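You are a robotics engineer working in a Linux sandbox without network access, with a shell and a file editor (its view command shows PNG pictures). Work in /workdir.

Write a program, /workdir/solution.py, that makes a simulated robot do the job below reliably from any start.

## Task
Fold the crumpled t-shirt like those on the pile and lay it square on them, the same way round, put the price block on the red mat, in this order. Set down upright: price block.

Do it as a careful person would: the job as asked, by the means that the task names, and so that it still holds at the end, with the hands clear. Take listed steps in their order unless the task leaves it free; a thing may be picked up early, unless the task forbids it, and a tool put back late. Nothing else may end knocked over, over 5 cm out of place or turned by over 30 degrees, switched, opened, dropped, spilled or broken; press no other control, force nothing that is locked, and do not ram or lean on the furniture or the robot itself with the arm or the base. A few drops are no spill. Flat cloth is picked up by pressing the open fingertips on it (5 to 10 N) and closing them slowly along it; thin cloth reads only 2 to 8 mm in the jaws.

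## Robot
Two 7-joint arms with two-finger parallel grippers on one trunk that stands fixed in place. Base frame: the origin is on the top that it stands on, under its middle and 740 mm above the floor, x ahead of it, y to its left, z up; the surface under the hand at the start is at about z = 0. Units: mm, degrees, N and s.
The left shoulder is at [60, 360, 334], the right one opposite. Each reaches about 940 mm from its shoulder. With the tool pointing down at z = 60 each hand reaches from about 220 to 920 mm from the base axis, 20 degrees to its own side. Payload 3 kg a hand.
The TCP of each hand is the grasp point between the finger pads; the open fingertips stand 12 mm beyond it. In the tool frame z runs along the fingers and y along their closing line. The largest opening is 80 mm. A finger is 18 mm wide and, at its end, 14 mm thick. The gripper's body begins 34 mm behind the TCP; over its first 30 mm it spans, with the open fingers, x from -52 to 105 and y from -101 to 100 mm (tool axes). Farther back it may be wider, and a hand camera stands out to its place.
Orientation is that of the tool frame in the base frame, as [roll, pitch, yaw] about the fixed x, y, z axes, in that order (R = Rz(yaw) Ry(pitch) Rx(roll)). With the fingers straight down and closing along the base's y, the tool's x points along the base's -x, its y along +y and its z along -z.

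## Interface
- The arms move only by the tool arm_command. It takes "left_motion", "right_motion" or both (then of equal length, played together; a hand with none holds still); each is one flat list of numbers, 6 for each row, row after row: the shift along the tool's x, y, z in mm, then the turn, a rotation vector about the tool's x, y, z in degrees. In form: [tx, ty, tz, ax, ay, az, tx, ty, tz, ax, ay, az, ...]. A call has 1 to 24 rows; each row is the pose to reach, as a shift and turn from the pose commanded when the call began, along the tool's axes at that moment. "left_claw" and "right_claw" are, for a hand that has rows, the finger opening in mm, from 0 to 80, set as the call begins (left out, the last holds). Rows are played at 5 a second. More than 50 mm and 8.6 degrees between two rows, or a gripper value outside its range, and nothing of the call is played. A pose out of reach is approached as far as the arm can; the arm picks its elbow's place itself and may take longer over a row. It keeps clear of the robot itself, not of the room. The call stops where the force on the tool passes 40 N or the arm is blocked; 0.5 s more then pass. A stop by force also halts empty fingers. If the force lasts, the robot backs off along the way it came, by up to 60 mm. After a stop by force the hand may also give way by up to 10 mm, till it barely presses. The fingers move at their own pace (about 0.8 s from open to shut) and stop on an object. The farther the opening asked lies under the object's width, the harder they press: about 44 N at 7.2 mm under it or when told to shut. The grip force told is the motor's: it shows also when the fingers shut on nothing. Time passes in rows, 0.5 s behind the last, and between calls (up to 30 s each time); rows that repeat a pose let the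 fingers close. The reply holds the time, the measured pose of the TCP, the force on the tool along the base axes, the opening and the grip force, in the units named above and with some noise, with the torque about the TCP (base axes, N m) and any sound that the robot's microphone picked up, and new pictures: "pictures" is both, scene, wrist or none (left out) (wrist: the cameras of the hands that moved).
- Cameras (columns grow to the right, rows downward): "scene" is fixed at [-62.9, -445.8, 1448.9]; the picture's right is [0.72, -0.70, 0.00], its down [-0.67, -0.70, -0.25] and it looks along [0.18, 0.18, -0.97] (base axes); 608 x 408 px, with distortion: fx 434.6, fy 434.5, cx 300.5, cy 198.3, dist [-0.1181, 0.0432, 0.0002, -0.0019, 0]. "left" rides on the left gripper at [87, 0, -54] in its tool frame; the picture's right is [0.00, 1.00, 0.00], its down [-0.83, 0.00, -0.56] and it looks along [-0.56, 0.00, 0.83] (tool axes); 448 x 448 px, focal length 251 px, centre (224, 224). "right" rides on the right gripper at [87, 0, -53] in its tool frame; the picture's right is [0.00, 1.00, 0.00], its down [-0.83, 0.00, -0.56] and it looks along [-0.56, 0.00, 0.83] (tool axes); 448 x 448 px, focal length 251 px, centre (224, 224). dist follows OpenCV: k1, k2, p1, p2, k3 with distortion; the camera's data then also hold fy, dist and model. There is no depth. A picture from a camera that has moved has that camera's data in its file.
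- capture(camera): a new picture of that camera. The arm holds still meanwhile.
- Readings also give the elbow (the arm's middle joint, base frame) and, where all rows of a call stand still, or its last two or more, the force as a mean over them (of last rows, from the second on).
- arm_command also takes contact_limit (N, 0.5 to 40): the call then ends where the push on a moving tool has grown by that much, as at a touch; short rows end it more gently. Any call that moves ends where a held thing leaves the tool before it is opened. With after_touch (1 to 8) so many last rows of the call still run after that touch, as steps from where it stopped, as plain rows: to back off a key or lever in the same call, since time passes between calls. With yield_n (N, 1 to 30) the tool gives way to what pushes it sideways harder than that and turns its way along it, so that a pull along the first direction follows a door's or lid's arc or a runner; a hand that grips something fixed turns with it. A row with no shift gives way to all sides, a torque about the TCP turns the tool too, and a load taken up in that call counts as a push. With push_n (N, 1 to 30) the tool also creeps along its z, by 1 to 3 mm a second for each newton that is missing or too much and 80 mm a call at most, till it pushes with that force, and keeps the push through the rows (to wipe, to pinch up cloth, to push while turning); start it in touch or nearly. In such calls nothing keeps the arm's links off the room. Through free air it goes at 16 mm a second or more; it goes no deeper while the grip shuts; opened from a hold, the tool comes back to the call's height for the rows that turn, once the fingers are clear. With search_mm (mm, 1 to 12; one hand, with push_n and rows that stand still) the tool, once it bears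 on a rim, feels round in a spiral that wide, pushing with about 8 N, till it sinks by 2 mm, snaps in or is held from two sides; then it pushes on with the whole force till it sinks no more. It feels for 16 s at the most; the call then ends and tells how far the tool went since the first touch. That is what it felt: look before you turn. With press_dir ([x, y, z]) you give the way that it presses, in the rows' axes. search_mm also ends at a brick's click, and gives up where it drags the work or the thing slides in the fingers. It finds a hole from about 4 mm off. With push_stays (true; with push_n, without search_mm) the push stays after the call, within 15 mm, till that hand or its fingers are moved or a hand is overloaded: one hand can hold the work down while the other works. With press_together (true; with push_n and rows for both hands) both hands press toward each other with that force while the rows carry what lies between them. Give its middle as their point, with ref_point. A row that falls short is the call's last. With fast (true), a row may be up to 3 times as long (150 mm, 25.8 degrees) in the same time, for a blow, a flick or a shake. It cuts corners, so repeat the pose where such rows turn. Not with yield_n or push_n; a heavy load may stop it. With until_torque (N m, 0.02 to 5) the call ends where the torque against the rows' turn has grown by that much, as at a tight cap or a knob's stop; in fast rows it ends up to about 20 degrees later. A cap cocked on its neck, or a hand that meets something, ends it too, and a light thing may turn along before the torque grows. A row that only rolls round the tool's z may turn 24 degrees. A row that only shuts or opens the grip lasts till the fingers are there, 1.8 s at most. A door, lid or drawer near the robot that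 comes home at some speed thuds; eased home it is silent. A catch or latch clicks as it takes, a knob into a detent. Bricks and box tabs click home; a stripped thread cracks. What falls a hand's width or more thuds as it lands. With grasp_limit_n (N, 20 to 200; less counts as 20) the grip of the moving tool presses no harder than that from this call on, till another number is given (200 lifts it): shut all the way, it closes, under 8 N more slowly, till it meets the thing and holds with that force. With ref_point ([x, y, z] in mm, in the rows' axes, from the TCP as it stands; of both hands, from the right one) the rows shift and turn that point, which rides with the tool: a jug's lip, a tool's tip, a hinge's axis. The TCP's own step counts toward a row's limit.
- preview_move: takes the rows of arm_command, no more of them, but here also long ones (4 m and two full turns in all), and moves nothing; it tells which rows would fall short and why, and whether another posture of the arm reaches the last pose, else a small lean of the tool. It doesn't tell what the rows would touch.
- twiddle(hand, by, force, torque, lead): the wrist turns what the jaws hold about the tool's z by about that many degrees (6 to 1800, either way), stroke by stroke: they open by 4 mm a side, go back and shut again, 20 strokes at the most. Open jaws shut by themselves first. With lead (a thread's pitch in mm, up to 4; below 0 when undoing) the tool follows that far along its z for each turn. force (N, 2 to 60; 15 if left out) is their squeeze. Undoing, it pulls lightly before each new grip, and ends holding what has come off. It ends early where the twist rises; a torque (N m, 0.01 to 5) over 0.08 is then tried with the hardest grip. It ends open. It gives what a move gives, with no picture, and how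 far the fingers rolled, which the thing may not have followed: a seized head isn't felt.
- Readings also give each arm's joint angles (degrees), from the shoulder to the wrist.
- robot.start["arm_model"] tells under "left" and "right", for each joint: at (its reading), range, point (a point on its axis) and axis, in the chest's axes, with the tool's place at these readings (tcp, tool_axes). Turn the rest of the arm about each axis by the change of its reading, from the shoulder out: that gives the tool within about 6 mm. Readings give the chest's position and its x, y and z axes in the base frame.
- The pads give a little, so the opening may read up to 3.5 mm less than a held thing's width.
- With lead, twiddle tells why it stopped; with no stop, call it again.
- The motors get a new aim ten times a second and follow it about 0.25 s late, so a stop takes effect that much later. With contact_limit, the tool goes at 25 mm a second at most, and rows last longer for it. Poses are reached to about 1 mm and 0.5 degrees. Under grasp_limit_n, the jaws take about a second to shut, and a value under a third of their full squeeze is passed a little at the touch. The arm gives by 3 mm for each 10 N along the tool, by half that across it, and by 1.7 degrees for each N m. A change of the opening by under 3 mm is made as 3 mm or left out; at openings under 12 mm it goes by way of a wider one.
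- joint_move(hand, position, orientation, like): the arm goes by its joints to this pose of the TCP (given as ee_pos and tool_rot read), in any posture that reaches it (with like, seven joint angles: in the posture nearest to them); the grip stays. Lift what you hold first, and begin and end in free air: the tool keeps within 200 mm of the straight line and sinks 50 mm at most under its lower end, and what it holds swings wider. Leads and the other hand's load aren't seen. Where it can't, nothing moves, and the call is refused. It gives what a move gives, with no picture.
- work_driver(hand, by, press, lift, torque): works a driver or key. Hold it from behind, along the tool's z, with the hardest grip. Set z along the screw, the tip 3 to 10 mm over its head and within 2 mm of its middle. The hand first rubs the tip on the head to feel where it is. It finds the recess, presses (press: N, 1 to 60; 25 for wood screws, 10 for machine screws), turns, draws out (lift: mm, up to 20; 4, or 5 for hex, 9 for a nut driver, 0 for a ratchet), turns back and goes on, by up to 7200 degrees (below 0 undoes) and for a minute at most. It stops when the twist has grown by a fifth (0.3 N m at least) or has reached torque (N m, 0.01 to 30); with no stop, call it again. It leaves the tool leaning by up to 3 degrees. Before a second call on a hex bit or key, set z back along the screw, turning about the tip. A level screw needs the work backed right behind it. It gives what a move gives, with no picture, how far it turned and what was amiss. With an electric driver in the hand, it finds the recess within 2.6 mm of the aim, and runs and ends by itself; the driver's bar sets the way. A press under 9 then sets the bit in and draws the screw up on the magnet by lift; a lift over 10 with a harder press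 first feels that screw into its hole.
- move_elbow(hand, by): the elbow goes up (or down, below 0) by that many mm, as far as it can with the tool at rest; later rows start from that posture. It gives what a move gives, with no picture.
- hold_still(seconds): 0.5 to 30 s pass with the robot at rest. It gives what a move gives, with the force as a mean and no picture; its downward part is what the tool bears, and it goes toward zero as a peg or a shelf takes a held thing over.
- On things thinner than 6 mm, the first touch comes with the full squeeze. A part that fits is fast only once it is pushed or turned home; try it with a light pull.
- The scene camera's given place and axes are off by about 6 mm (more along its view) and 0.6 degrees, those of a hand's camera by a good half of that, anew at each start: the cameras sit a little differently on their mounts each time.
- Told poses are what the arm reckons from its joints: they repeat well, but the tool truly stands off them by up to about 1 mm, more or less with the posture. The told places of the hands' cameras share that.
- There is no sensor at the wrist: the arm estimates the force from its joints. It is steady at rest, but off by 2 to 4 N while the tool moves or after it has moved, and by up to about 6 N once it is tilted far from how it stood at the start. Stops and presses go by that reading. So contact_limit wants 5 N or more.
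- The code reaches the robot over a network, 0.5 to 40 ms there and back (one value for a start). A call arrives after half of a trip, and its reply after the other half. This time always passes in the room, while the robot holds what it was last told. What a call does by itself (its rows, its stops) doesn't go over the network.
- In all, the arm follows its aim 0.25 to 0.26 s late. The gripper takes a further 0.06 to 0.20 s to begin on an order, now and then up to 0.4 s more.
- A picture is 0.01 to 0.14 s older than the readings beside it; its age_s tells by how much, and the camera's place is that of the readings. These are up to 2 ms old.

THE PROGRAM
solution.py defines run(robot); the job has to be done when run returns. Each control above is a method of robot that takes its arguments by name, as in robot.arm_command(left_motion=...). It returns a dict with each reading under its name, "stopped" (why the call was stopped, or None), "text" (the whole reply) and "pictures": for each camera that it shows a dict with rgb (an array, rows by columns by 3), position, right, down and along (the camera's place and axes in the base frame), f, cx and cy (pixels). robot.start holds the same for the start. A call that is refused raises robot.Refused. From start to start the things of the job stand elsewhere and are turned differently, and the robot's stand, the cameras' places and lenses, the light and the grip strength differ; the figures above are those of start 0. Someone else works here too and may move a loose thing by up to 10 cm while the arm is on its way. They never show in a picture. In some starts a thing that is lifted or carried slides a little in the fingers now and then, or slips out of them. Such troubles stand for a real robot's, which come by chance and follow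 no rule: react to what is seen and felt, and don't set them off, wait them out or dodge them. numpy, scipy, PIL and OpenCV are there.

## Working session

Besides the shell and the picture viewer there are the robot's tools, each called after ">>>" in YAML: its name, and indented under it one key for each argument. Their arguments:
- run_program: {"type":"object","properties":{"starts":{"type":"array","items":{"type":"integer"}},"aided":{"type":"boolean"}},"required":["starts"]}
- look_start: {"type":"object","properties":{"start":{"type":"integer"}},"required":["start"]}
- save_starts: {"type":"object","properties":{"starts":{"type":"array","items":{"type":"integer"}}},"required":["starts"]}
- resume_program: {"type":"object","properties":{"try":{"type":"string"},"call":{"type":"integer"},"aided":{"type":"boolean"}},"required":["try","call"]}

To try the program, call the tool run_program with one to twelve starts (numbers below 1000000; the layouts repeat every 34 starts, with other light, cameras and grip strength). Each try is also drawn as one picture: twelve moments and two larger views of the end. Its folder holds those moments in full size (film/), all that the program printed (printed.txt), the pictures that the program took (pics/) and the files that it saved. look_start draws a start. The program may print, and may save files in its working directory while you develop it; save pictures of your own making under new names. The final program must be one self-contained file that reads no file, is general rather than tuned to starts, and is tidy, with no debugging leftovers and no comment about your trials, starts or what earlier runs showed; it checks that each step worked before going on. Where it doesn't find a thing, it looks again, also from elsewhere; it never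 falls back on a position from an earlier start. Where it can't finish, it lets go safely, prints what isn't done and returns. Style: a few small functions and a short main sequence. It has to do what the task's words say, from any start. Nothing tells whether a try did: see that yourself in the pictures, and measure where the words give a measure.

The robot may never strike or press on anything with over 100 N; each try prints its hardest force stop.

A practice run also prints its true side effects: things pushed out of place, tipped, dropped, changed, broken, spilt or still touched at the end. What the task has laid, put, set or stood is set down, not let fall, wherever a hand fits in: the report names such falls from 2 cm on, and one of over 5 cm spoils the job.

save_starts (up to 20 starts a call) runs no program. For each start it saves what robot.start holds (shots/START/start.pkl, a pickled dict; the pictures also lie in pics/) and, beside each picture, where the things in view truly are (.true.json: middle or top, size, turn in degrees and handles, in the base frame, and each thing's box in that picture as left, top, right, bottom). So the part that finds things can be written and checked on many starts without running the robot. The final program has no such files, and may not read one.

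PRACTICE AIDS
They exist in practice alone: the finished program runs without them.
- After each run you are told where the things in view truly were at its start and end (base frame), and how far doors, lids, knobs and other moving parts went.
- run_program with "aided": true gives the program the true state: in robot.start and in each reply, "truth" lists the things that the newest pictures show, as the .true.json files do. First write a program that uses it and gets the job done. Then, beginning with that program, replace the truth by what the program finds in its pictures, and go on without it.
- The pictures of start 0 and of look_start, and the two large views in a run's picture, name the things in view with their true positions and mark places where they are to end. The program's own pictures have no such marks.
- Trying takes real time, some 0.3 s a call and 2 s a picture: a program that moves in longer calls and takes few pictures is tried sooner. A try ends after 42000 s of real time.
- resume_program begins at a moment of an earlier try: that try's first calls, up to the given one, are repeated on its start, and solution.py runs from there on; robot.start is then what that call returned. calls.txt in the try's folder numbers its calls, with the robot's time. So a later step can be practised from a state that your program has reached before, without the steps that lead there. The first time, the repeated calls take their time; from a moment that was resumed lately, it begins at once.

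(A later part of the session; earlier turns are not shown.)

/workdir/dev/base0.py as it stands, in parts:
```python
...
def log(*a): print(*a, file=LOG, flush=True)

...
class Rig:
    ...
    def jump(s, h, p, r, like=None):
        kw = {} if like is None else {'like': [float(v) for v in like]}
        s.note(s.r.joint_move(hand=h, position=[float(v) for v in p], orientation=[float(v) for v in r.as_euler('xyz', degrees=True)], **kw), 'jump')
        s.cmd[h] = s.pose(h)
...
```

View /workdir/tmp/v.jpg

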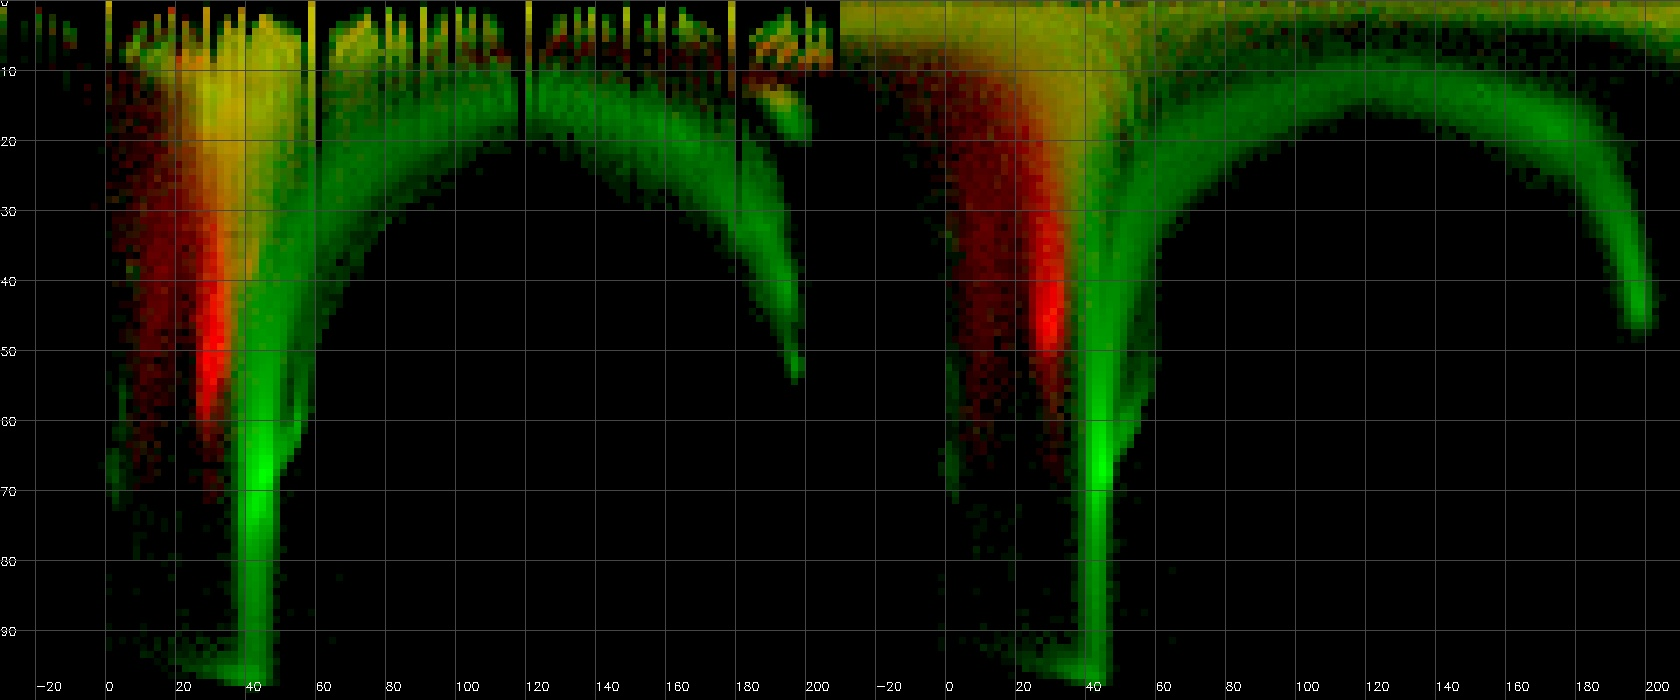

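```bash
mkdir -p /workdir/dev/old && cd /workdir && mv dev/base0.py dev/steps0.py dev/e1.py dev/old/ && cat > dev/a_geo.py <<'E'
"""Fold the crumpled t-shirt, lay it on the pile, and put the price block on the red mat.

A hand's pose is (x, y, z, yaw, lean x, lean y): yaw is the heading that its camera looks toward,
the jaws close across it, and the fingers lean from straight down by so many degrees toward x and y.
"""
from itertools import permutations, product

import cv2
import numpy as np
from numpy.linalg import norm
from scipy import ndimage
from scipy.spatial.transform import Rotation

HANDS = ('left', 'right')
SIDE = {'left': 1, 'right': -1}
SHOULDER = {hand: np.array([60.0, 360.0 * SIDE[hand]]) for hand in HANDS}
POLE = np.zeros(2)      # the camera pole on the robot's trunk
TIP = 12                # mm from the TCP to the fingertips
LEVER = 3.7             # mm that the wrist moves aside for each degree of lean
FINGER_ROW = 288        # the hand's own fingers fill a wrist picture from this row on


class Failed(Exception):
    """A step did not work."""


# ---------------------------------------------------------------- geometry

def way(angle):
    return np.array([np.cos(np.radians(angle)), np.sin(np.radians(angle))])


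def heading(vector):
    return np.degrees(np.arctan2(vector[1], vector[0]))


def wrap(angle):
    return (angle + 180) % 360 - 180


class Frame:
    """Axes on the table: s runs toward the heading `angle`, t to the left of it."""

    def __init__(self, origin, angle):
        self.origin, self.angle = np.array(origin, float), angle
        self.axes = np.array([way(angle), way(angle + 90)])

    def at(self, s, t=0.0):
        return self.origin + np.array([s, t]) @ self.axes

    def of(self, points):
        return (points - self.origin) @ self.axes.T


def rotation(pose):
    upright = Rotation.from_euler('xyz', [180, 0, 180 + pose[3]], degrees=True)
    return Rotation.from_rotvec([pose[5], -pose[4], 0], degrees=True) * upright


def raised(pose, by):
    return pose + [0, 0, by, 0, 0, 0]


def wrist_turn(hand, xy, yaw):
    """The yaw equal to `yaw` that lies nearest the middle of the wrist's range at xy."""
    middle = heading(xy - SHOULDER[hand]) - 45 * SIDE[hand]
    return middle + wrap(yaw - middle)


def ring(point, centre, least, most=np.inf):
    """The nearest place to `point` that is between least and most from `centre`."""
    distance = norm(point - centre) + 1e-9
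    return centre + (point - centre) * np.clip(distance, least, most) / distance


def leaned(poses, level=False):
    """Lean the hands so that their wrists are in reach and clear of the pole and of each other.

    With `level` they lean only about their closing lines, so that both fingertips stay equally high.
    """
    wrists = {hand: pose[:2] - LEVER * pose[4:] for hand, pose in poses.items()}
    for _ in range(40):
        for hand, pose in poses.items():
            wrist = wrists[hand]
            for other in set(poses) - {hand}:
                wrist = (wrist + ring(wrist, wrists[other], 165)) / 2
            wrist = ring(wrist, POLE, 175)
            near = np.interp(pose[2], [15, 100, 200, 300, 400], [315, 335, 320, 265, 170])
            wrist = ring(wrist, SHOULDER[hand], near, np.interp(pose[2], [200, 450, 550], [775, 710, 660]))
            if level:
                wrist = pose[:2] + way(pose[3]) * ((wrist - pose[:2]) @ way(pose[3]))
            wrists[hand] = ring(wrist, pose[:2], 0, 40 * LEVER)
    return {hand: np.r_[pose[:4], (pose[:2] - wrists[hand]) / LEVER] for hand, pose in poses.items()}


def divided(stations, step):
    """Rows through the stations (each a pose for every hand), at most `step` mm and 8 degrees apart."""
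    rows = []
    for a, b in zip(stations, stations[1:]):
        count = max(max(norm(b[h][:3] - a[h][:3]) / step, norm(b[h][3:] - a[h][3:]) / 7.5, 1) for h in b)
        count = int(np.ceil(count))
        rows += [{h: a[h] + (b[h] - a[h]) * i / count for h in b} for i in range(1, count + 1)]
    return rows


def swing(start, goal):
    """Stations from start to goal through free air, round the shoulders, rising early and sinking late."""
    stations = []
    for part in (0.25, 0.5, 0.75):
        poses = {}
        for hand, b in goal.items():
            a = start[hand]
            out = [pose[:2] - SHOULDER[hand] for pose in (a, b)]
            pose = a + (b - a) * part
            radius, angle = ((1 - part) * f(out[0]) + part * f(out[1]) for f in (norm, heading))
            pose[:2] = SHOULDER[hand] + radius * way(angle)
            pose[0] = min(pose[0], max(a[0], b[0], 420))
            pose[2] += abs(b[2] - a[2]) * part * (1 - part)
            poses[hand] = pose
        stations.append(leaned(poses))
    return stations + [goal]


# ---------------------------------------------------------------- the arms

class Arms:
    def __init__(self, robot):
        self.robot, self.reading = robot, robot.start

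    def pose(self, hand):
        turn = Rotation.from_euler('xyz', self.reading[hand + '_tool_rot'], degrees=True)
        fingers = turn.apply([0, 0, 1])
        lean = way(heading(fingers)) * np.degrees(np.arccos(np.clip(-fingers[2], -1, 1)))
        upright = Rotation.from_rotvec([-lean[1], lean[0], 0], degrees=True) * turn
        place = np.array(self.reading[hand + '_ee_pos'], float)
        return np.r_[place, wrist_turn(hand, place[:2], heading(upright.apply([-1, 0, 0]))), lean]

    def poses(self, hands=HANDS):
        return {hand: self.pose(hand) for hand in hands}

    def opening(self, hand):
        return self.reading[hand + '_opening']

    def motions(self, rows):
        """The rows as arm_command takes them: shifts and turns along the tools' present axes."""
        result = {}
        for hand, now in self.poses(rows[0]).items():
            back = rotation(now).inv()
            result[hand + '_motion'] = [float(value) for row in rows for value in (
                *back.apply(row[hand][:3] - now[:3]), *(back * rotation(row[hand])).as_rotvec(degrees=True))]
        return result

    def can(self, stations):
        return 'short' not in self.robot.preview_move(**self.motions(stations))['text']

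    def play(self, rows, claw=None, **options):
        """Play the rows; tell whether the hands got to the last one."""
        claws = {} if claw is None else {hand + '_claw': float(claw) for hand in rows[0]}
        for first in range(0, len(rows), 24):
            part = rows[first:first + 24]
            self.reading = self.robot.arm_command(**self.motions(part), **claws, **options)
            if self.reading['stopped'] or any(norm(self.pose(h)[:3] - p[:3]) > 12 for h, p in part[-1].items()):
                return False
        return True

    def move(self, stations, step=45, **options):
        if not self.play(divided([self.poses(stations[0])] + stations, step), **options):
            raise Failed('an arm did not get there: %s' % (self.reading['stopped'] or 'out of reach'))

    def travel(self, goal, **options):
        self.move(swing(self.poses(goal), goal), **options)

    def jaws(self, hands, width, **options):
        self.play([self.poses(hands)], claw=width, **options)

    def plan(self, tracks, hands=HANDS):
        """Share out tracks among the hands and return the stations of the best way that the arms can follow.

        A track is a list of (x, y, z, closing direction); its first point is where the hand pinches.
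        """
        options = []
        for chosen in permutations(hands, len(tracks)):
            for flips in product((90, -90), repeat=len(tracks)):
                yaws = [wrist_turn(h, np.array(t[0][:2]), t[0][3] + f) - t[0][3] for h, t, f in zip(chosen, tracks, flips)]
                stations = [leaned({h: np.r_[p[:3], p[3] + yaw, 0, 0] for h, p, yaw in zip(chosen, points, yaws)}, level=not i)
                            for i, points in enumerate(zip(*tracks))]
                options.append((self.effort(stations), stations))
        for effort, stations in sorted(options, key=lambda option: option[0]):
            above = leaned({h: raised(p, 100) for h, p in stations[0].items()})
            if effort < 1000 and self.can(swing(self.poses(above), above) + stations):
                return stations
        raise Failed('the arms cannot reach there')

    def effort(self, stations):
        """How awkward a way is; 1000 or more where a wrist runs out of turn or a hand's body would touch the table."""
        total = 0
        for hand, first in stations[0].items():
            way_of = np.array([station[hand] for station in stations])
            turn = [abs(p[3] - heading(p[:2] - SHOULDER[hand]) + 45 * SIDE[hand]) for p in way_of]
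            total += 1000 * (max(turn) > 158 or first[4:] @ way(first[3]) > 16)
            total += norm(way_of[:, 4:], axis=1).max() + 0.05 * abs(first[3] - self.pose(hand)[3])
            total += 0.02 * norm(first[:2] - SHOULDER[hand])
        return total
E
cat > dev/b_see.py <<'E'


# ---------------------------------------------------------------- seeing

def balanced(picture):
    """The picture's colours as floats, with the grey of the table made neutral."""
    rgb = picture['rgb'].astype(np.float32) + 1
    grey = rgb[:FINGER_ROW][(rgb.min(2) > 0.75 * rgb.max(2))[:FINGER_ROW]]
    white = np.median(grey, axis=0) if len(grey) > 2000 else np.ones(3, np.float32)
    return rgb * (white.mean() / white / 256)


def project(picture, points):
    offset = points - np.array(picture['position'])
    depth = np.maximum(offset @ np.array(picture['along']), 1e-3)
    return [(picture['f'] * (offset @ np.array(picture[axis])) / depth + picture[centre]).astype(np.float32)
            for axis, centre in (('right', 'cx'), ('down', 'cy'))]


class Plan:
    """Wrist pictures laid flat on a grid round `centre`, each cell from the camera that sees it most steeply."""

    def __init__(self, pictures, centre, half, cell=2.0, z=3.0):
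        self.cell, self.pictures = cell, pictures
        axes = [np.arange(-extent, extent, cell) for extent in np.broadcast_to(half, 2)]
        self.xy = np.stack(np.meshgrid(*axes, indexing='ij'), axis=-1) + centre
        self.rgb, least = np.zeros(self.xy.shape[:2] + (3,), np.float32), np.full(self.xy.shape[:2], np.inf)
        for picture in pictures:
            rgb, seen = self.laid(picture, balanced(picture), z)
            slant = norm(self.xy - picture['position'][:2], axis=2) / picture['position'][2]
            better = seen & (slant < least)
            self.rgb[better], least[better] = rgb[better], slant[better]
        self.seen = np.isfinite(least)
        self.hue, self.saturation, self.value = cv2.split(cv2.cvtColor(self.rgb, cv2.COLOR_RGB2HSV))

    def laid(self, picture, image, z):
        u, v = project(picture, np.dstack([self.xy, np.broadcast_to(z, self.xy.shape[:2])]))
        return cv2.remap(image, u, v, cv2.INTER_LINEAR), (u > 0) & (u < image.shape[1] - 1) & (v > 0) & (v < FINGER_ROW)

    def colour(self, low, high, saturation):
        return ((self.hue - low) % 360 < high - low) & (self.saturation > saturation) & (self.value > 0.05)

    def printed(self):
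        return self.colour(150, 215, 0.2)

    def cloth(self):
        yellow = self.colour(36, 65, 0.42)
        near = ndimage.distance_transform_edt(~yellow) * self.cell < 25
        return ndimage.binary_fill_holes(ndimage.binary_closing(yellow | (self.colour(36, 215, 0.22) & self.printed() & near)))

    def blobs(self, mask, least):
        """The mask's connected parts of at least `least` square mm, largest first."""
        labels, count = ndimage.label(ndimage.binary_opening(mask))
        parts = sorted((labels == k for k in range(1, count + 1)), key=np.sum, reverse=True)
        return [part for part in parts if part.sum() * self.cell ** 2 >= least]

    def heights(self, top=90):
        """The height of every cell, from the parallax between the first two pictures."""
        greys = [np.log(balanced(picture)[:, :, :2].mean(axis=2)) for picture in self.pictures[:2]]
        fine = [np.tanh(12 * (cv2.GaussianBlur(g, None, 0.7) - cv2.GaussianBlur(g, None, 3))) for g in greys]
        levels, window, scores = np.arange(-6.0, top, 1.5), 5 / self.cell, []
        for z in levels:
            a, b = (self.laid(picture, image, z)[0] for picture, image in zip(self.pictures, fine))
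            ab, aa, bb = (cv2.GaussianBlur(term, None, window) for term in (a * b, a * a, b * b))
            scores.append(ab / np.sqrt(aa * bb + 1e-6))
        return ndimage.median_filter(levels[np.argmax(scores, axis=0)], 3)


def box(points):
    """The smallest rectangle round the points: a frame at its middle along its longer side, its length and width."""
    centre, size, angle = cv2.minAreaRect(points.astype(np.float32))
    return Frame(centre, angle + 90 * (size[1] > size[0])), max(size), min(size)


def hem_frame(points, angle, depth, cell):
    """A frame in the middle of the cloth's square end, facing about `angle`; its width, and how square it is."""
    best = None
    for turn in np.arange(-40, 40.5, 0.5):
        frame = Frame((0, 0), angle + turn)
        st = frame.of(points)
        start = np.partition(st[:, 0], 20)[20]
        across = st[st[:, 0] < start + depth, 1]
        low, high = np.percentile(across, [0.3, 99.7])
        fill = len(across) * cell ** 2 / (depth * (high - low + 2 * cell))
        if best is None or fill > best[2]:
            best = Frame(frame.at(start, (low + high) / 2), frame.angle), high - low + 2 * cell, fill
    return best


def edge(st, along, at, sign, band=10):
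    """How far the points st reach toward `sign` across the axis `along`, at the place `at` on that axis."""
    near = st[abs(st[:, along] - at) < band, 1 - along]
    if not len(near):
        raise Failed('the shirt does not lie as expected')
    return sign * (np.percentile(sign * near, 99.5) + 1)
E
cat > tmp/t1.py <<'E'
import sys,json,glob
exec(open('dev/a_geo.py').read()); exec(open('dev/b_see.py').read())
def load(f):
    p=json.load(open(f[:-4]+'.json')); p={k:np.array(v) if isinstance(v,list) else v for k,v in p.items()}
    p['rgb']=cv2.imread(f)[:,:,::-1]; return p
def show(pl,mask=None,k=1):
    im=np.clip(pl.rgb*255,0,255).astype(np.uint8)[:,:,::-1].copy()
    if mask is not None: im[mask&~ndimage.binary_erosion(mask)]=(255,0,0)
    return cv2.resize(im[::-1,::-1],None,fx=k,fy=k,interpolation=cv2.INTER_CUBIC)
def px(pl,p,k=1): return (int(((pl.xy[-1,-1,1]-p[1])/pl.cell+.5)*k),int(((pl.xy[-1,-1,0]-p[0])/pl.cell+.5)*k))
def sheet(ims,W=1900,name='tmp/v.jpg'):
    rows=[[]];w=0
    for im in ims:
        if w+im.shape[1]>W and rows[-1]: rows.append([]);w=0
        rows[-1].append(im);w+=im.shape[1]
    rows=[np.hstack([np.pad(i,((0,max(j.shape[0] for j in r)-i.shape[0]),(0,0),(0,0))) for i in r]) for r in rows];W=max(r.shape[1] for r in rows)
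    cv2.imwrite(name,np.vstack([np.pad(r,((0,0),(0,W-r.shape[1]),(0,0))) for r in rows]),[1,88])
if __name__=='__main__':
  import time
  for f,d in (('011_start13/pics/021_left',80),('011_start14/pics/021_left',80),('011_start19/pics/021_left',80),('009_start14/pics/062_left',230),('009_start14/pics/079_left',230)):
    t=time.time(); pl=Plan([load('runs/'+f+'.png')],(400,0),350); m=pl.blobs(pl.cloth(),5000)[0]
    fr,w,fill=hem_frame(pl.xy[m],180,d,2); print(fr.origin.round(),fr.angle,round(w),round(fill,3),round(time.time()-t,2))
E
python tmp/t1.py
```

```text
[548.  26.] 181.5 277 0.981 0.22
[551.  28.] 186.0 279 0.979 0.2
[554.  25.] 174.5 290 0.98 0.21
[651. -31.] 180.5 239 0.969 0.22
[652. -25.] 177.0 180 0.911 0.2
```

```bash
cd /workdir; ls; ls dev dev/old tmp; cat dev/a_geo.py
```

```text
dev
pics
runs
shots
solution.py
start0
tmp
dev:
a_geo.py
b_see.py
kin.py
model.py
old

dev/old:
base0.py
e1.py
steps0.py

tmp:
a.jpg
k1.py
k2.py
m0.jpg
m1.jpg
m2.jpg
m2.py
mont.py
rect.py
rv.py
t1.py
v.jpg
"""Fold the crumpled t-shirt, lay it on the pile, and put the price block on the red mat.

A hand's pose is (x, y, z, yaw, lean x, lean y): yaw is the heading that its camera looks toward,
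the jaws close across it, and the fingers lean from straight down by so many degrees toward x and y.
"""
from itertools import permutations, product

import cv2
import numpy as np
from numpy.linalg import norm
from scipy import ndimage
from scipy.spatial.transform import Rotation

HANDS = ('left', 'right')
SIDE = {'left': 1, 'right': -1}
SHOULDER = {hand: np.array([60.0, 360.0 * SIDE[hand]]) for hand in HANDS}
POLE = np.zeros(2)      # the camera pole on the robot's trunk
TIP = 12                # mm from the TCP to the fingertips
LEVER = 3.7             # mm that the wrist moves aside for each degree of lean
FINGER_ROW = 288        # the hand's own fingers fill a wrist picture from this row on


class Failed(Exception):
    """A step did not work."""


# ---------------------------------------------------------------- geometry

def way(angle):
    return np.array([np.cos(np.radians(angle)), np.sin(np.radians(angle))])


def heading(vector):
    return np.degrees(np.arctan2(vector[1], vector[0]))


def wrap(angle):
    return (angle + 180) % 360 - 180


class Frame:
    """Axes on the table: s runs toward the heading `angle`, t to the left of it."""

    def __init__(self, origin, angle):
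        self.origin, self.angle = np.array(origin, float), angle
        self.axes = np.array([way(angle), way(angle + 90)])

    def at(self, s, t=0.0):
        return self.origin + np.array([s, t]) @ self.axes

    def of(self, points):
        return (points - self.origin) @ self.axes.T


def rotation(pose):
    upright = Rotation.from_euler('xyz', [180, 0, 180 + pose[3]], degrees=True)
    return Rotation.from_rotvec([pose[5], -pose[4], 0], degrees=True) * upright


def raised(pose, by):
    return pose + [0, 0, by, 0, 0, 0]


def wrist_turn(hand, xy, yaw):
    """The yaw equal to `yaw` that lies nearest the middle of the wrist's range at xy."""
    middle = heading(xy - SHOULDER[hand]) - 45 * SIDE[hand]
    return middle + wrap(yaw - middle)


def ring(point, centre, least, most=np.inf):
    """The nearest place to `point` that is between least and most from `centre`."""
    distance = norm(point - centre) + 1e-9
    return centre + (point - centre) * np.clip(distance, least, most) / distance


def leaned(poses, level=False):
    """Lean the hands so that their wrists are in reach and clear of the pole and of each other.

    With `level` they lean only about their closing lines, so that both fingertips stay equally high.
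    """
    wrists = {hand: pose[:2] - LEVER * pose[4:] for hand, pose in poses.items()}
    for _ in range(40):
        for hand, pose in poses.items():
            wrist = wrists[hand]
            for other in set(poses) - {hand}:
                wrist = (wrist + ring(wrist, wrists[other], 165)) / 2
            wrist = ring(wrist, POLE, 175)
            near = np.interp(pose[2], [15, 100, 200, 300, 400], [315, 335, 320, 265, 170])
            wrist = ring(wrist, SHOULDER[hand], near, np.interp(pose[2], [200, 450, 550], [775, 710, 660]))
            if level:
                wrist = pose[:2] + way(pose[3]) * ((wrist - pose[:2]) @ way(pose[3]))
            wrists[hand] = ring(wrist, pose[:2], 0, 40 * LEVER)
    return {hand: np.r_[pose[:4], (pose[:2] - wrists[hand]) / LEVER] for hand, pose in poses.items()}


def divided(stations, step):
    """Rows through the stations (each a pose for every hand), at most `step` mm and 8 degrees apart."""
    rows = []
    for a, b in zip(stations, stations[1:]):
        count = max(max(norm(b[h][:3] - a[h][:3]) / step, norm(b[h][3:] - a[h][3:]) / 7.5, 1) for h in b)
        count = int(np.ceil(count))
        rows += [{h: a[h] + (b[h] - a[h]) * i / count for h in b} for i in range(1, count + 1)]
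    return rows


def swing(start, goal):
    """Stations from start to goal through free air, round the shoulders, rising early and sinking late."""
    stations = []
    for part in (0.25, 0.5, 0.75):
        poses = {}
        for hand, b in goal.items():
            a = start[hand]
            out = [pose[:2] - SHOULDER[hand] for pose in (a, b)]
            pose = a + (b - a) * part
            radius, angle = ((1 - part) * f(out[0]) + part * f(out[1]) for f in (norm, heading))
            pose[:2] = SHOULDER[hand] + radius * way(angle)
            pose[0] = min(pose[0], max(a[0], b[0], 420))
            pose[2] += abs(b[2] - a[2]) * part * (1 - part)
            poses[hand] = pose
        stations.append(leaned(poses))
    return stations + [goal]


# ---------------------------------------------------------------- the arms

class Arms:
    def __init__(self, robot):
        self.robot, self.reading = robot, robot.start

    def pose(self, hand):
        turn = Rotation.from_euler('xyz', self.reading[hand + '_tool_rot'], degrees=True)
        fingers = turn.apply([0, 0, 1])
        lean = way(heading(fingers)) * np.degrees(np.arccos(np.clip(-fingers[2], -1, 1)))
        upright = Rotation.from_rotvec([-lean[1], lean[0], 0], degrees=True) * turn
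        place = np.array(self.reading[hand + '_ee_pos'], float)
        return np.r_[place, wrist_turn(hand, place[:2], heading(upright.apply([-1, 0, 0]))), lean]

    def poses(self, hands=HANDS):
        return {hand: self.pose(hand) for hand in hands}

    def opening(self, hand):
        return self.reading[hand + '_opening']

    def motions(self, rows):
        """The rows as arm_command takes them: shifts and turns along the tools' present axes."""
        result = {}
        for hand, now in self.poses(rows[0]).items():
            back = rotation(now).inv()
            result[hand + '_motion'] = [float(value) for row in rows for value in (
                *back.apply(row[hand][:3] - now[:3]), *(back * rotation(row[hand])).as_rotvec(degrees=True))]
        return result

    def can(self, stations):
        return 'short' not in self.robot.preview_move(**self.motions(stations))['text']

    def play(self, rows, claw=None, **options):
        """Play the rows; tell whether the hands got to the last one."""
        claws = {} if claw is None else {hand + '_claw': float(claw) for hand in rows[0]}
        for first in range(0, len(rows), 24):
            part = rows[first:first + 24]
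            self.reading = self.robot.arm_command(**self.motions(part), **claws, **options)
            if self.reading['stopped'] or any(norm(self.pose(h)[:3] - p[:3]) > 12 for h, p in part[-1].items()):
                return False
        return True

    def move(self, stations, step=45, **options):
        if not self.play(divided([self.poses(stations[0])] + stations, step), **options):
            raise Failed('an arm did not get there: %s' % (self.reading['stopped'] or 'out of reach'))

    def travel(self, goal, **options):
        self.move(swing(self.poses(goal), goal), **options)

    def jaws(self, hands, width, **options):
        self.play([self.poses(hands)], claw=width, **options)

    def plan(self, tracks, hands=HANDS):
        """Share out tracks among the hands and return the stations of the best way that the arms can follow.

        A track is a list of (x, y, z, closing direction); its first point is where the hand pinches.
        """
        options = []
        for chosen in permutations(hands, len(tracks)):
            for flips in product((90, -90), repeat=len(tracks)):
                yaws = [wrist_turn(h, np.array(t[0][:2]), t[0][3] + f) - t[0][3] for h, t, f in zip(chosen, tracks, flips)]
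                stations = [leaned({h: np.r_[p[:3], p[3] + yaw, 0, 0] for h, p, yaw in zip(chosen, points, yaws)}, level=not i)
                            for i, points in enumerate(zip(*tracks))]
                options.append((self.effort(stations), stations))
        for effort, stations in sorted(options, key=lambda option: option[0]):
            above = leaned({h: raised(p, 100) for h, p in stations[0].items()})
            if effort < 1000 and self.can(swing(self.poses(above), above) + stations):
                return stations
        raise Failed('the arms cannot reach there')

    def effort(self, stations):
        """How awkward a way is; 1000 or more where a wrist runs out of turn or a hand's body would touch the table."""
        total = 0
        for hand, first in stations[0].items():
            way_of = np.array([station[hand] for station in stations])
            turn = [abs(p[3] - heading(p[:2] - SHOULDER[hand]) + 45 * SIDE[hand]) for p in way_of]
            total += 1000 * (max(turn) > 158 or first[4:] @ way(first[3]) > 16)
            total += norm(way_of[:, 4:], axis=1).max() + 0.05 * abs(first[3] - self.pose(hand)[3])
            total += 0.02 * norm(first[:2] - SHOULDER[hand])
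        return total
```

```bash
cd /workdir; cat dev/b_see.py; cat tmp/t1.py; cat tmp/rv.py
```

```text
# ---------------------------------------------------------------- seeing

def balanced(picture):
    """The picture's colours as floats, with the grey of the table made neutral."""
    rgb = picture['rgb'].astype(np.float32) + 1
    grey = rgb[:FINGER_ROW][(rgb.min(2) > 0.75 * rgb.max(2))[:FINGER_ROW]]
    white = np.median(grey, axis=0) if len(grey) > 2000 else np.ones(3, np.float32)
    return rgb * (white.mean() / white / 256)


def project(picture, points):
    offset = points - np.array(picture['position'])
    depth = np.maximum(offset @ np.array(picture['along']), 1e-3)
    return [(picture['f'] * (offset @ np.array(picture[axis])) / depth + picture[centre]).astype(np.float32)
            for axis, centre in (('right', 'cx'), ('down', 'cy'))]


class Plan:
    """Wrist pictures laid flat on a grid round `centre`, each cell from the camera that sees it most steeply."""

    def __init__(self, pictures, centre, half, cell=2.0, z=3.0):
        self.cell, self.pictures = cell, pictures
        axes = [np.arange(-extent, extent, cell) for extent in np.broadcast_to(half, 2)]
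        self.xy = np.stack(np.meshgrid(*axes, indexing='ij'), axis=-1) + centre
        self.rgb, least = np.zeros(self.xy.shape[:2] + (3,), np.float32), np.full(self.xy.shape[:2], np.inf)
        for picture in pictures:
            rgb, seen = self.laid(picture, balanced(picture), z)
            slant = norm(self.xy - picture['position'][:2], axis=2) / picture['position'][2]
            better = seen & (slant < least)
            self.rgb[better], least[better] = rgb[better], slant[better]
        self.seen = np.isfinite(least)
        self.hue, self.saturation, self.value = cv2.split(cv2.cvtColor(self.rgb, cv2.COLOR_RGB2HSV))

    def laid(self, picture, image, z):
        u, v = project(picture, np.dstack([self.xy, np.broadcast_to(z, self.xy.shape[:2])]))
        return cv2.remap(image, u, v, cv2.INTER_LINEAR), (u > 0) & (u < image.shape[1] - 1) & (v > 0) & (v < FINGER_ROW)

    def colour(self, low, high, saturation):
        return ((self.hue - low) % 360 < high - low) & (self.saturation > saturation) & (self.value > 0.05)

    def printed(self):
        return self.colour(150, 215, 0.2)

    def cloth(self):
        yellow = self.colour(36, 65, 0.42)
        near = ndimage.distance_transform_edt(~yellow) * self.cell < 25
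        return ndimage.binary_fill_holes(ndimage.binary_closing(yellow | (self.colour(36, 215, 0.22) & self.printed() & near)))

    def blobs(self, mask, least):
        """The mask's connected parts of at least `least` square mm, largest first."""
        labels, count = ndimage.label(ndimage.binary_opening(mask))
        parts = sorted((labels == k for k in range(1, count + 1)), key=np.sum, reverse=True)
        return [part for part in parts if part.sum() * self.cell ** 2 >= least]

    def heights(self, top=90):
        """The height of every cell, from the parallax between the first two pictures."""
        greys = [np.log(balanced(picture)[:, :, :2].mean(axis=2)) for picture in self.pictures[:2]]
        fine = [np.tanh(12 * (cv2.GaussianBlur(g, None, 0.7) - cv2.GaussianBlur(g, None, 3))) for g in greys]
        levels, window, scores = np.arange(-6.0, top, 1.5), 5 / self.cell, []
        for z in levels:
            a, b = (self.laid(picture, image, z)[0] for picture, image in zip(self.pictures, fine))
            ab, aa, bb = (cv2.GaussianBlur(term, None, window) for term in (a * b, a * a, b * b))
            scores.append(ab / np.sqrt(aa * bb + 1e-6))
        return ndimage.median_filter(levels[np.argmax(scores, axis=0)], 3)


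def box(points):
    """The smallest rectangle round the points: a frame at its middle along its longer side, its length and width."""
    centre, size, angle = cv2.minAreaRect(points.astype(np.float32))
    return Frame(centre, angle + 90 * (size[1] > size[0])), max(size), min(size)


def hem_frame(points, angle, depth, cell):
    """A frame in the middle of the cloth's square end, facing about `angle`; its width, and how square it is."""
    best = None
    for turn in np.arange(-40, 40.5, 0.5):
        frame = Frame((0, 0), angle + turn)
        st = frame.of(points)
        start = np.partition(st[:, 0], 20)[20]
        across = st[st[:, 0] < start + depth, 1]
        low, high = np.percentile(across, [0.3, 99.7])
        fill = len(across) * cell ** 2 / (depth * (high - low + 2 * cell))
        if best is None or fill > best[2]:
            best = Frame(frame.at(start, (low + high) / 2), frame.angle), high - low + 2 * cell, fill
    return best


def edge(st, along, at, sign, band=10):
    """How far the points st reach toward `sign` across the axis `along`, at the place `at` on that axis."""
    near = st[abs(st[:, along] - at) < band, 1 - along]
    if not len(near):
        raise Failed('the shirt does not lie as expected')
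    return sign * (np.percentile(sign * near, 99.5) + 1)
import sys,json,glob
exec(open('dev/a_geo.py').read()); exec(open('dev/b_see.py').read())
def load(f):
    p=json.load(open(f[:-4]+'.json')); p={k:np.array(v) if isinstance(v,list) else v for k,v in p.items()}
    p['rgb']=cv2.imread(f)[:,:,::-1]; return p
def show(pl,mask=None,k=1):
    im=np.clip(pl.rgb*255,0,255).astype(np.uint8)[:,:,::-1].copy()
    if mask is not None: im[mask&~ndimage.binary_erosion(mask)]=(255,0,0)
    return cv2.resize(im[::-1,::-1],None,fx=k,fy=k,interpolation=cv2.INTER_CUBIC)
def px(pl,p,k=1): return (int(((pl.xy[-1,-1,1]-p[1])/pl.cell+.5)*k),int(((pl.xy[-1,-1,0]-p[0])/pl.cell+.5)*k))
def sheet(ims,W=1900,name='tmp/v.jpg'):
    rows=[[]];w=0
    for im in ims:
        if w+im.shape[1]>W and rows[-1]: rows.append([]);w=0
        rows[-1].append(im);w+=im.shape[1]
    rows=[np.hstack([np.pad(i,((0,max(j.shape[0] for j in r)-i.shape[0]),(0,0),(0,0))) for i in r]) for r in rows];W=max(r.shape[1] for r in rows)
    cv2.imwrite(name,np.vstack([np.pad(r,((0,0),(0,W-r.shape[1]),(0,0))) for r in rows]),[1,88])
if __name__=='__main__':
  import time
  for f,d in (('011_start13/pics/021_left',80),('011_start14/pics/021_left',80),('011_start19/pics/021_left',80),('009_start14/pics/062_left',230),('009_start14/pics/079_left',230)):
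    t=time.time(); pl=Plan([load('runs/'+f+'.png')],(400,0),350); m=pl.blobs(pl.cloth(),5000)[0]
    fr,w,fill=hem_frame(pl.xy[m],180,d,2); print(fr.origin.round(),fr.angle,round(w),round(fill,3),round(time.time()-t,2))
import sys; sys.path.insert(0,'tmp')
from rect import *
def load(f):
    p=json.load(open(f[:-4]+'.json')); p={k:np.array(v) if isinstance(v,list) else v for k,v in p.items()}
    p['rgb']=cv2.imread(f); return p
if __name__=='__main__':
    x0,x1,y0,y1,res,z=map(float,sys.argv[1].split(','))
    rows=[[]];w=0
    for f in sys.argv[2:]:
        im=rect(load(f),x0,x1,y0,y1,res,z)
        for x in range(int(np.ceil(x0/100))*100,int(x1),100): cv2.line(im,(0,int((x1-x)/res)),(8,int((x1-x)/res)),(0,0,255),1); cv2.putText(im,str(x),(10,int((x1-x)/res)+4),0,.35,(0,0,255))
        for y in range(int(np.ceil(y0/100))*100,int(y1),100): cv2.line(im,(int((y1-y)/res),len(im)-8),(int((y1-y)/res),len(im)),(0,0,255),1); cv2.putText(im,str(y),(int((y1-y)/res)-8,len(im)-10),0,.35,(0,0,255))
        cv2.putText(im,f.replace('runs/','').replace('pics/','')[:-4][-30:],(40,14),0,.5,(255,255,255),1)
        if w+im.shape[1]>1900: rows.append([]);w=0
        rows[-1].append(im);w+=im.shape[1]
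    rows=[np.hstack(r) for r in rows];W=max(r.shape[1] for r in rows)
    cv2.imwrite('tmp/v.jpg',np.vstack([np.pad(r,((0,0),(0,W-r.shape[1]),(0,0))) for r in rows]),[1,90])
```

```bash
cd /workdir; cat dev/old/base0.py; cat dev/old/steps0.py; cat dev/old/e1.py
```

```text
import time, pickle
import numpy as np, cv2
from scipy.spatial.transform import Rotation as Rot
LOG = open('log.txt', 'w')
def log(*a): print(*a, file=LOG, flush=True)

def down(yaw, tilt=0.0, toward=0.0):
    """Tool pointing down; the camera looks toward heading yaw; the fingers lean by tilt toward heading `toward`."""
    base = Rot.from_euler('xyz', [180, 0, 180 + yaw], degrees=True)
    a = np.radians(toward)
    return Rot.from_rotvec(np.radians(tilt) * np.array([np.sin(a), -np.cos(a), 0])) * base
def V(*a): return np.array(a, float)

class Rig:
    def __init__(s, robot):
        s.r = robot; s.last = robot.start; s.cmd = {}; s.t0 = time.time(); s.n = 0
        if 'left_ee_pos' not in s.last: s.last = robot.hold_still(seconds=0.5)
        for h in ('left', 'right'): s.cmd[h] = s.pose(h)
        s.chain = {h: Chain(MODEL, h) for h in s.cmd}
    def pose(s, h):
        return np.array(s.last[h + '_ee_pos'], float), Rot.from_euler('xyz', s.last[h + '_tool_rot'], degrees=True)
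    def note(s, rep, what=''):
        s.last = rep; s.n += 1
        log(s.n, what, 't=%.1f' % rep['time_s'], 'real=%.0f' % (time.time() - s.t0), (rep.get('stopped') or '')[:60],
              *['%s %s F%s o%s' % (h[0], np.round(rep[h + '_ee_pos']).astype(int), np.round(rep[h + '_contact_force']).astype(int), rep[h + '_opening']) for h in ('left', 'right')])
        extra = [l for l in rep['text'].split('\n') if not l.startswith(('left_', 'right_', 'chest', 'time_s', 'stopped', 'left joints', 'right joints', 'stops so far'))]
        if extra: log('    ', extra)
        return rep
    def rows(s, h, path):
        p0, r0 = s.cmd[h]
        return [round(float(v), 3) for v in np.ravel([np.r_[r0.inv().apply(p - p0), (r0.inv() * r).as_rotvec(degrees=True)] for p, r in path])]
    def play(s, paths, claws={}, **kw):
        n = len(next(iter(paths.values())))
        for i in range(0, n, 24):
            args = dict(kw)
            for h, path in paths.items():
                args[h + '_motion'] = s.rows(h, path[i:i + 24])
                if h in claws: args[h + '_claw'] = claws[h]
            rep = s.note(s.r.arm_command(**args), 'cmd')
            short = False
            for h, path in paths.items():
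                s.cmd[h] = path[i:i + 24][-1]
                off = np.linalg.norm(s.cmd[h][0] - s.pose(h)[0]) > 8
                if rep['stopped'] or 'push_n' in kw or off: s.cmd[h] = s.pose(h)
                short |= off and 'push_n' not in kw
            if rep['stopped'] or short: log('    SHORT', s.last['left_joint angles'], s.last['right_joint angles']); break
        return rep
    def go(s, goals, step=45, turn=8, claws={}, hold=0, **kw):
        """goals: hand -> list of (pos, rot) waypoints."""
        goals = {h: (g if isinstance(g, list) else [g]) for h, g in goals.items()}
        paths = {h: [] for h in goals}; cur = {h: s.cmd[h] for h in goals}
        for k in range(len(next(iter(goals.values())))):
            nxt = {h: (np.array(g[k][0], float), g[k][1] if g[k][1] is not None else cur[h][1]) for h, g in goals.items()}
            n = max(1, *[int(np.ceil(max(np.linalg.norm(nxt[h][0] - cur[h][0]) / step, np.degrees((cur[h][1].inv() * nxt[h][1]).magnitude()) / turn))) for h in goals])
            for h in goals:
                rv = (cur[h][1].inv() * nxt[h][1]).as_rotvec()
                paths[h] += [(cur[h][0] + (nxt[h][0] - cur[h][0]) * i / n, cur[h][1] * Rot.from_rotvec(rv * i / n)) for i in range(1, n + 1)]
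            cur = nxt
        for h in goals: paths[h] += [paths[h][-1]] * hold
        return s.play(paths, claws, **kw)
    def grip(s, claws, **kw):
        return s.go({h: s.cmd[h] for h in claws}, claws=claws, **kw)
    def jump(s, h, p, r, like=None):
        kw = {} if like is None else {'like': [float(v) for v in like]}
        s.note(s.r.joint_move(hand=h, position=[float(v) for v in p], orientation=[float(v) for v in r.as_euler('xyz', degrees=True)], **kw), 'jump')
        s.cmd[h] = s.pose(h)
    def reach(s, h, p, r):
        e, q = s.chain[h].ik(np.array(p, float), r)
        if e > 1: log('ik', h, round(e, 1), np.degrees(q).round())
        s.jump(h, p, r, np.degrees(q))
    def shot(s, cam):
        rep = s.r.capture(camera=cam); s.n += 1
        t = [t for t in rep.get('truth', []) if t['name'] == 'yellow t-shirt']
        log(s.n, 'shot', cam, [(np.array(k['own_corners']).astype(int).tolist(), k['neck'], k['lies_open'], k['top_z']) for k in t])
        if t: s.shirt = t[0]
        return rep['pictures'][cam]
H2 = ('left', 'right'); SG = {'left': 1, 'right': -1}
def lean(h, p, yaw):
    d = V(60, SG[h] * 360) - p[:2]; r = np.linalg.norm(d)
    rmin = 300 - 0.15 * max(0, p[2] - 50)
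    return down(yaw, max(0, min(35, (rmin - r) / 3.3)), np.degrees(np.arctan2(d[1], d[0])))
def pinch(g, P, R, width=60, press=6, z0=17):
    g.go({h: [(P[h] + [0, 0, 60], R[h]), (P[h] + [0, 0, z0], R[h])] for h in P}, claws={h: width for h in P})
    if press: g.go({h: (P[h] + [0, 0, z0 - 1.5], R[h]) for h in P}, push_n=press, hold=1)
    g.grip({h: 0 for h in P})
def arc(a, b, z0, z1, lift, n=6):
    return [a + (b - a) * (1 - np.cos(t)) / 2 + V(0, 0, z0 + (z1 - z0) * t / np.pi + lift * np.sin(t)) for t in np.linspace(0, np.pi, n + 1)[1:]]
def park(g, h):
    g.reach(h, V(330, SG[h] * 560, 330), down(-SG[h] * 30))
def view(g, h, at, z=400):
    g.go({h: (V(at[0], at[1] + SG[h] * 10, z), down(-SG[h] * 90, 21, SG[h] * 90))})
    return g.shot(h)
def view2(g, x=400, z=400):
    g.go({'left': (V(x, 0, z), down(-90, 30, 90)), 'right': (V(400, -400, 330), down(90))})
    return g.shot('left')
def open_by_sleeves(g, robot):
    t = [t for t in robot.start['truth'] if t['name'] == 'yellow t-shirt'][0]
    c = V(*t['centre'][:2], 0)
    h = 'left' if c[1] < 0 else 'right'; sg = SG[h]
    o = 'right' if h == 'left' else 'left'
    g.reach(o, [380, -sg * 380, 250], down(sg * 90))
    g.reach(h, c + [0, 0, 150], down(-sg * 90))
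    g.go({h: (c + [0, 0, 30], None)})
    g.grip({h: 0})
    g.go({h: [(c + [0, 0, 36], None), (V(400, 0, 36), None)]}, step=45)
    g.go({h: [g.cmd[h], g.cmd[h], (V(400, 0, 130), None), (V(400, sg * 100, 130), None)]}, claws={h: 80})
    g.shot(h); t = g.shirt
    z = lambda p: complex(p[0], p[1])
    a, b = z(t['own_corners'][2]), z(t['own_corners'][3])
    A, B = complex(137, -206), complex(145, -22)
    T = lambda w: a + (w - A) * (b - a) / (B - A)
    pts = sorted([T(complex(120, -8)), T(complex(128, -212))], key=lambda w: -w.imag)
    yaw = np.degrees(np.angle(pts[1] - pts[0]))
    P = {'left': V(pts[0].real, pts[0].imag, 0), 'right': V(pts[1].real, pts[1].imag, 0)}
    R = {'left': down(yaw), 'right': down(yaw + 180)}
    g.go({h: (P[h] + [0, 0, 120], R[h]) for h in P}, claws={h: 60 for h in P})
    pinch(g, P, R)
    g.go({h: [(P[h] + [0, 0, 150], None), (V(480, SG[h] * 200, 420), down(-SG[h] * 90)), (V(575, SG[h] * 253, 330), None)] for h in H2}, hold=2)
def lay(g, w, way, **kw):
    g.go({h: [(V(x, SG[h] * w, z), lean(h, V(x, SG[h] * w, z), -SG[h] * 90)) for x, z in way] for h in H2}, **kw)
def release(g, out=15, width=60, hands=H2):
    g.go({h: [g.cmd[h]] * 3 + [(g.cmd[h][0] + [0, SG[h] * out, 10], None), (g.cmd[h][0] + [0, SG[h] * out, 110], None)] for h in hands}, claws={h: width for h in hands})
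def run(robot):
    g = Rig(robot)
    k = {235: 0, 249: 1, 204: 2, 201: 3, 238: 4, 181: 5}[int([t for t in robot.start['truth'] if t['name'] == 'yellow t-shirt'][0]['centre'][0])]
    open_by_sleeves(g, robot)
    lay(g, 253, [(560, 305), (520, 265), (340, 60), (285, 22)])
    release(g)
    view2(g)
    R = {h: down(-SG[h] * 90) for h in H2}
    neck = V(*g.shirt['neck'][:2], 0)
    if k < 2:
        hem = sorted([V(*c[:2], 0) for c in g.shirt['own_corners'][:2]], key=lambda p: -p[1])
        u = (hem[0] - hem[1]) / np.linalg.norm(hem[0] - hem[1]); n = V(-u[1], u[0], 0)
        G = {'left': hem[0] - u * 6 + n * 3, 'right': hem[1] + u * 6 + n * 3}
        g.go({h: (G[h] + [0, 0, 120], R[h]) for h in H2})
        pinch(g, G, R, 36)
        w = np.linalg.norm(G['left'] - G['right']) / 2 + 2
        lay(g, w, [(480, 170), (300, 440), (200, 450)], hold=3)
        g.shot('left'); g.shot('right')
        if k == 0: lay(g, w, [(225, 420), (270, 375), (520, 70), (580, 22)], step=35)
        else: lay(g, w, [(300, 360), (520, 90), (580, 25)], step=110, fast=True)
        release(g, 5, 40)
    else:
        if k in (2, 3):
            G = {'left': neck + [-30, 0, 0]}; R = {'left': R['left']}; width = 50
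        else:
            G = {h: neck + [[-8, -28][k - 4], SG[h] * 68, 0] for h in H2}; width = 36
            if k == 4: R = {h: down(-SG[h] * 90, 6, 0) for h in H2}
        g.go({h: (G[h] + [0, 0, 120], R[h]) for h in G})
        pinch(g, G, R, width, press=[0, 5, 0, 0][k - 2], z0=[18.5, 18, 19.5, 17.5][k - 2])
        for h in G: g.shot(h)
        d = G['left'][0] - 280
        g.go({h: [(p, None) for p in arc(G[h], G[h] - [2 * d - 10, 0, 0], 18, 22, d * 0.75)] for h in G})
        for h in G: g.shot(h)
        release(g, 0, 50, list(G))
    view2(g, 380)
```

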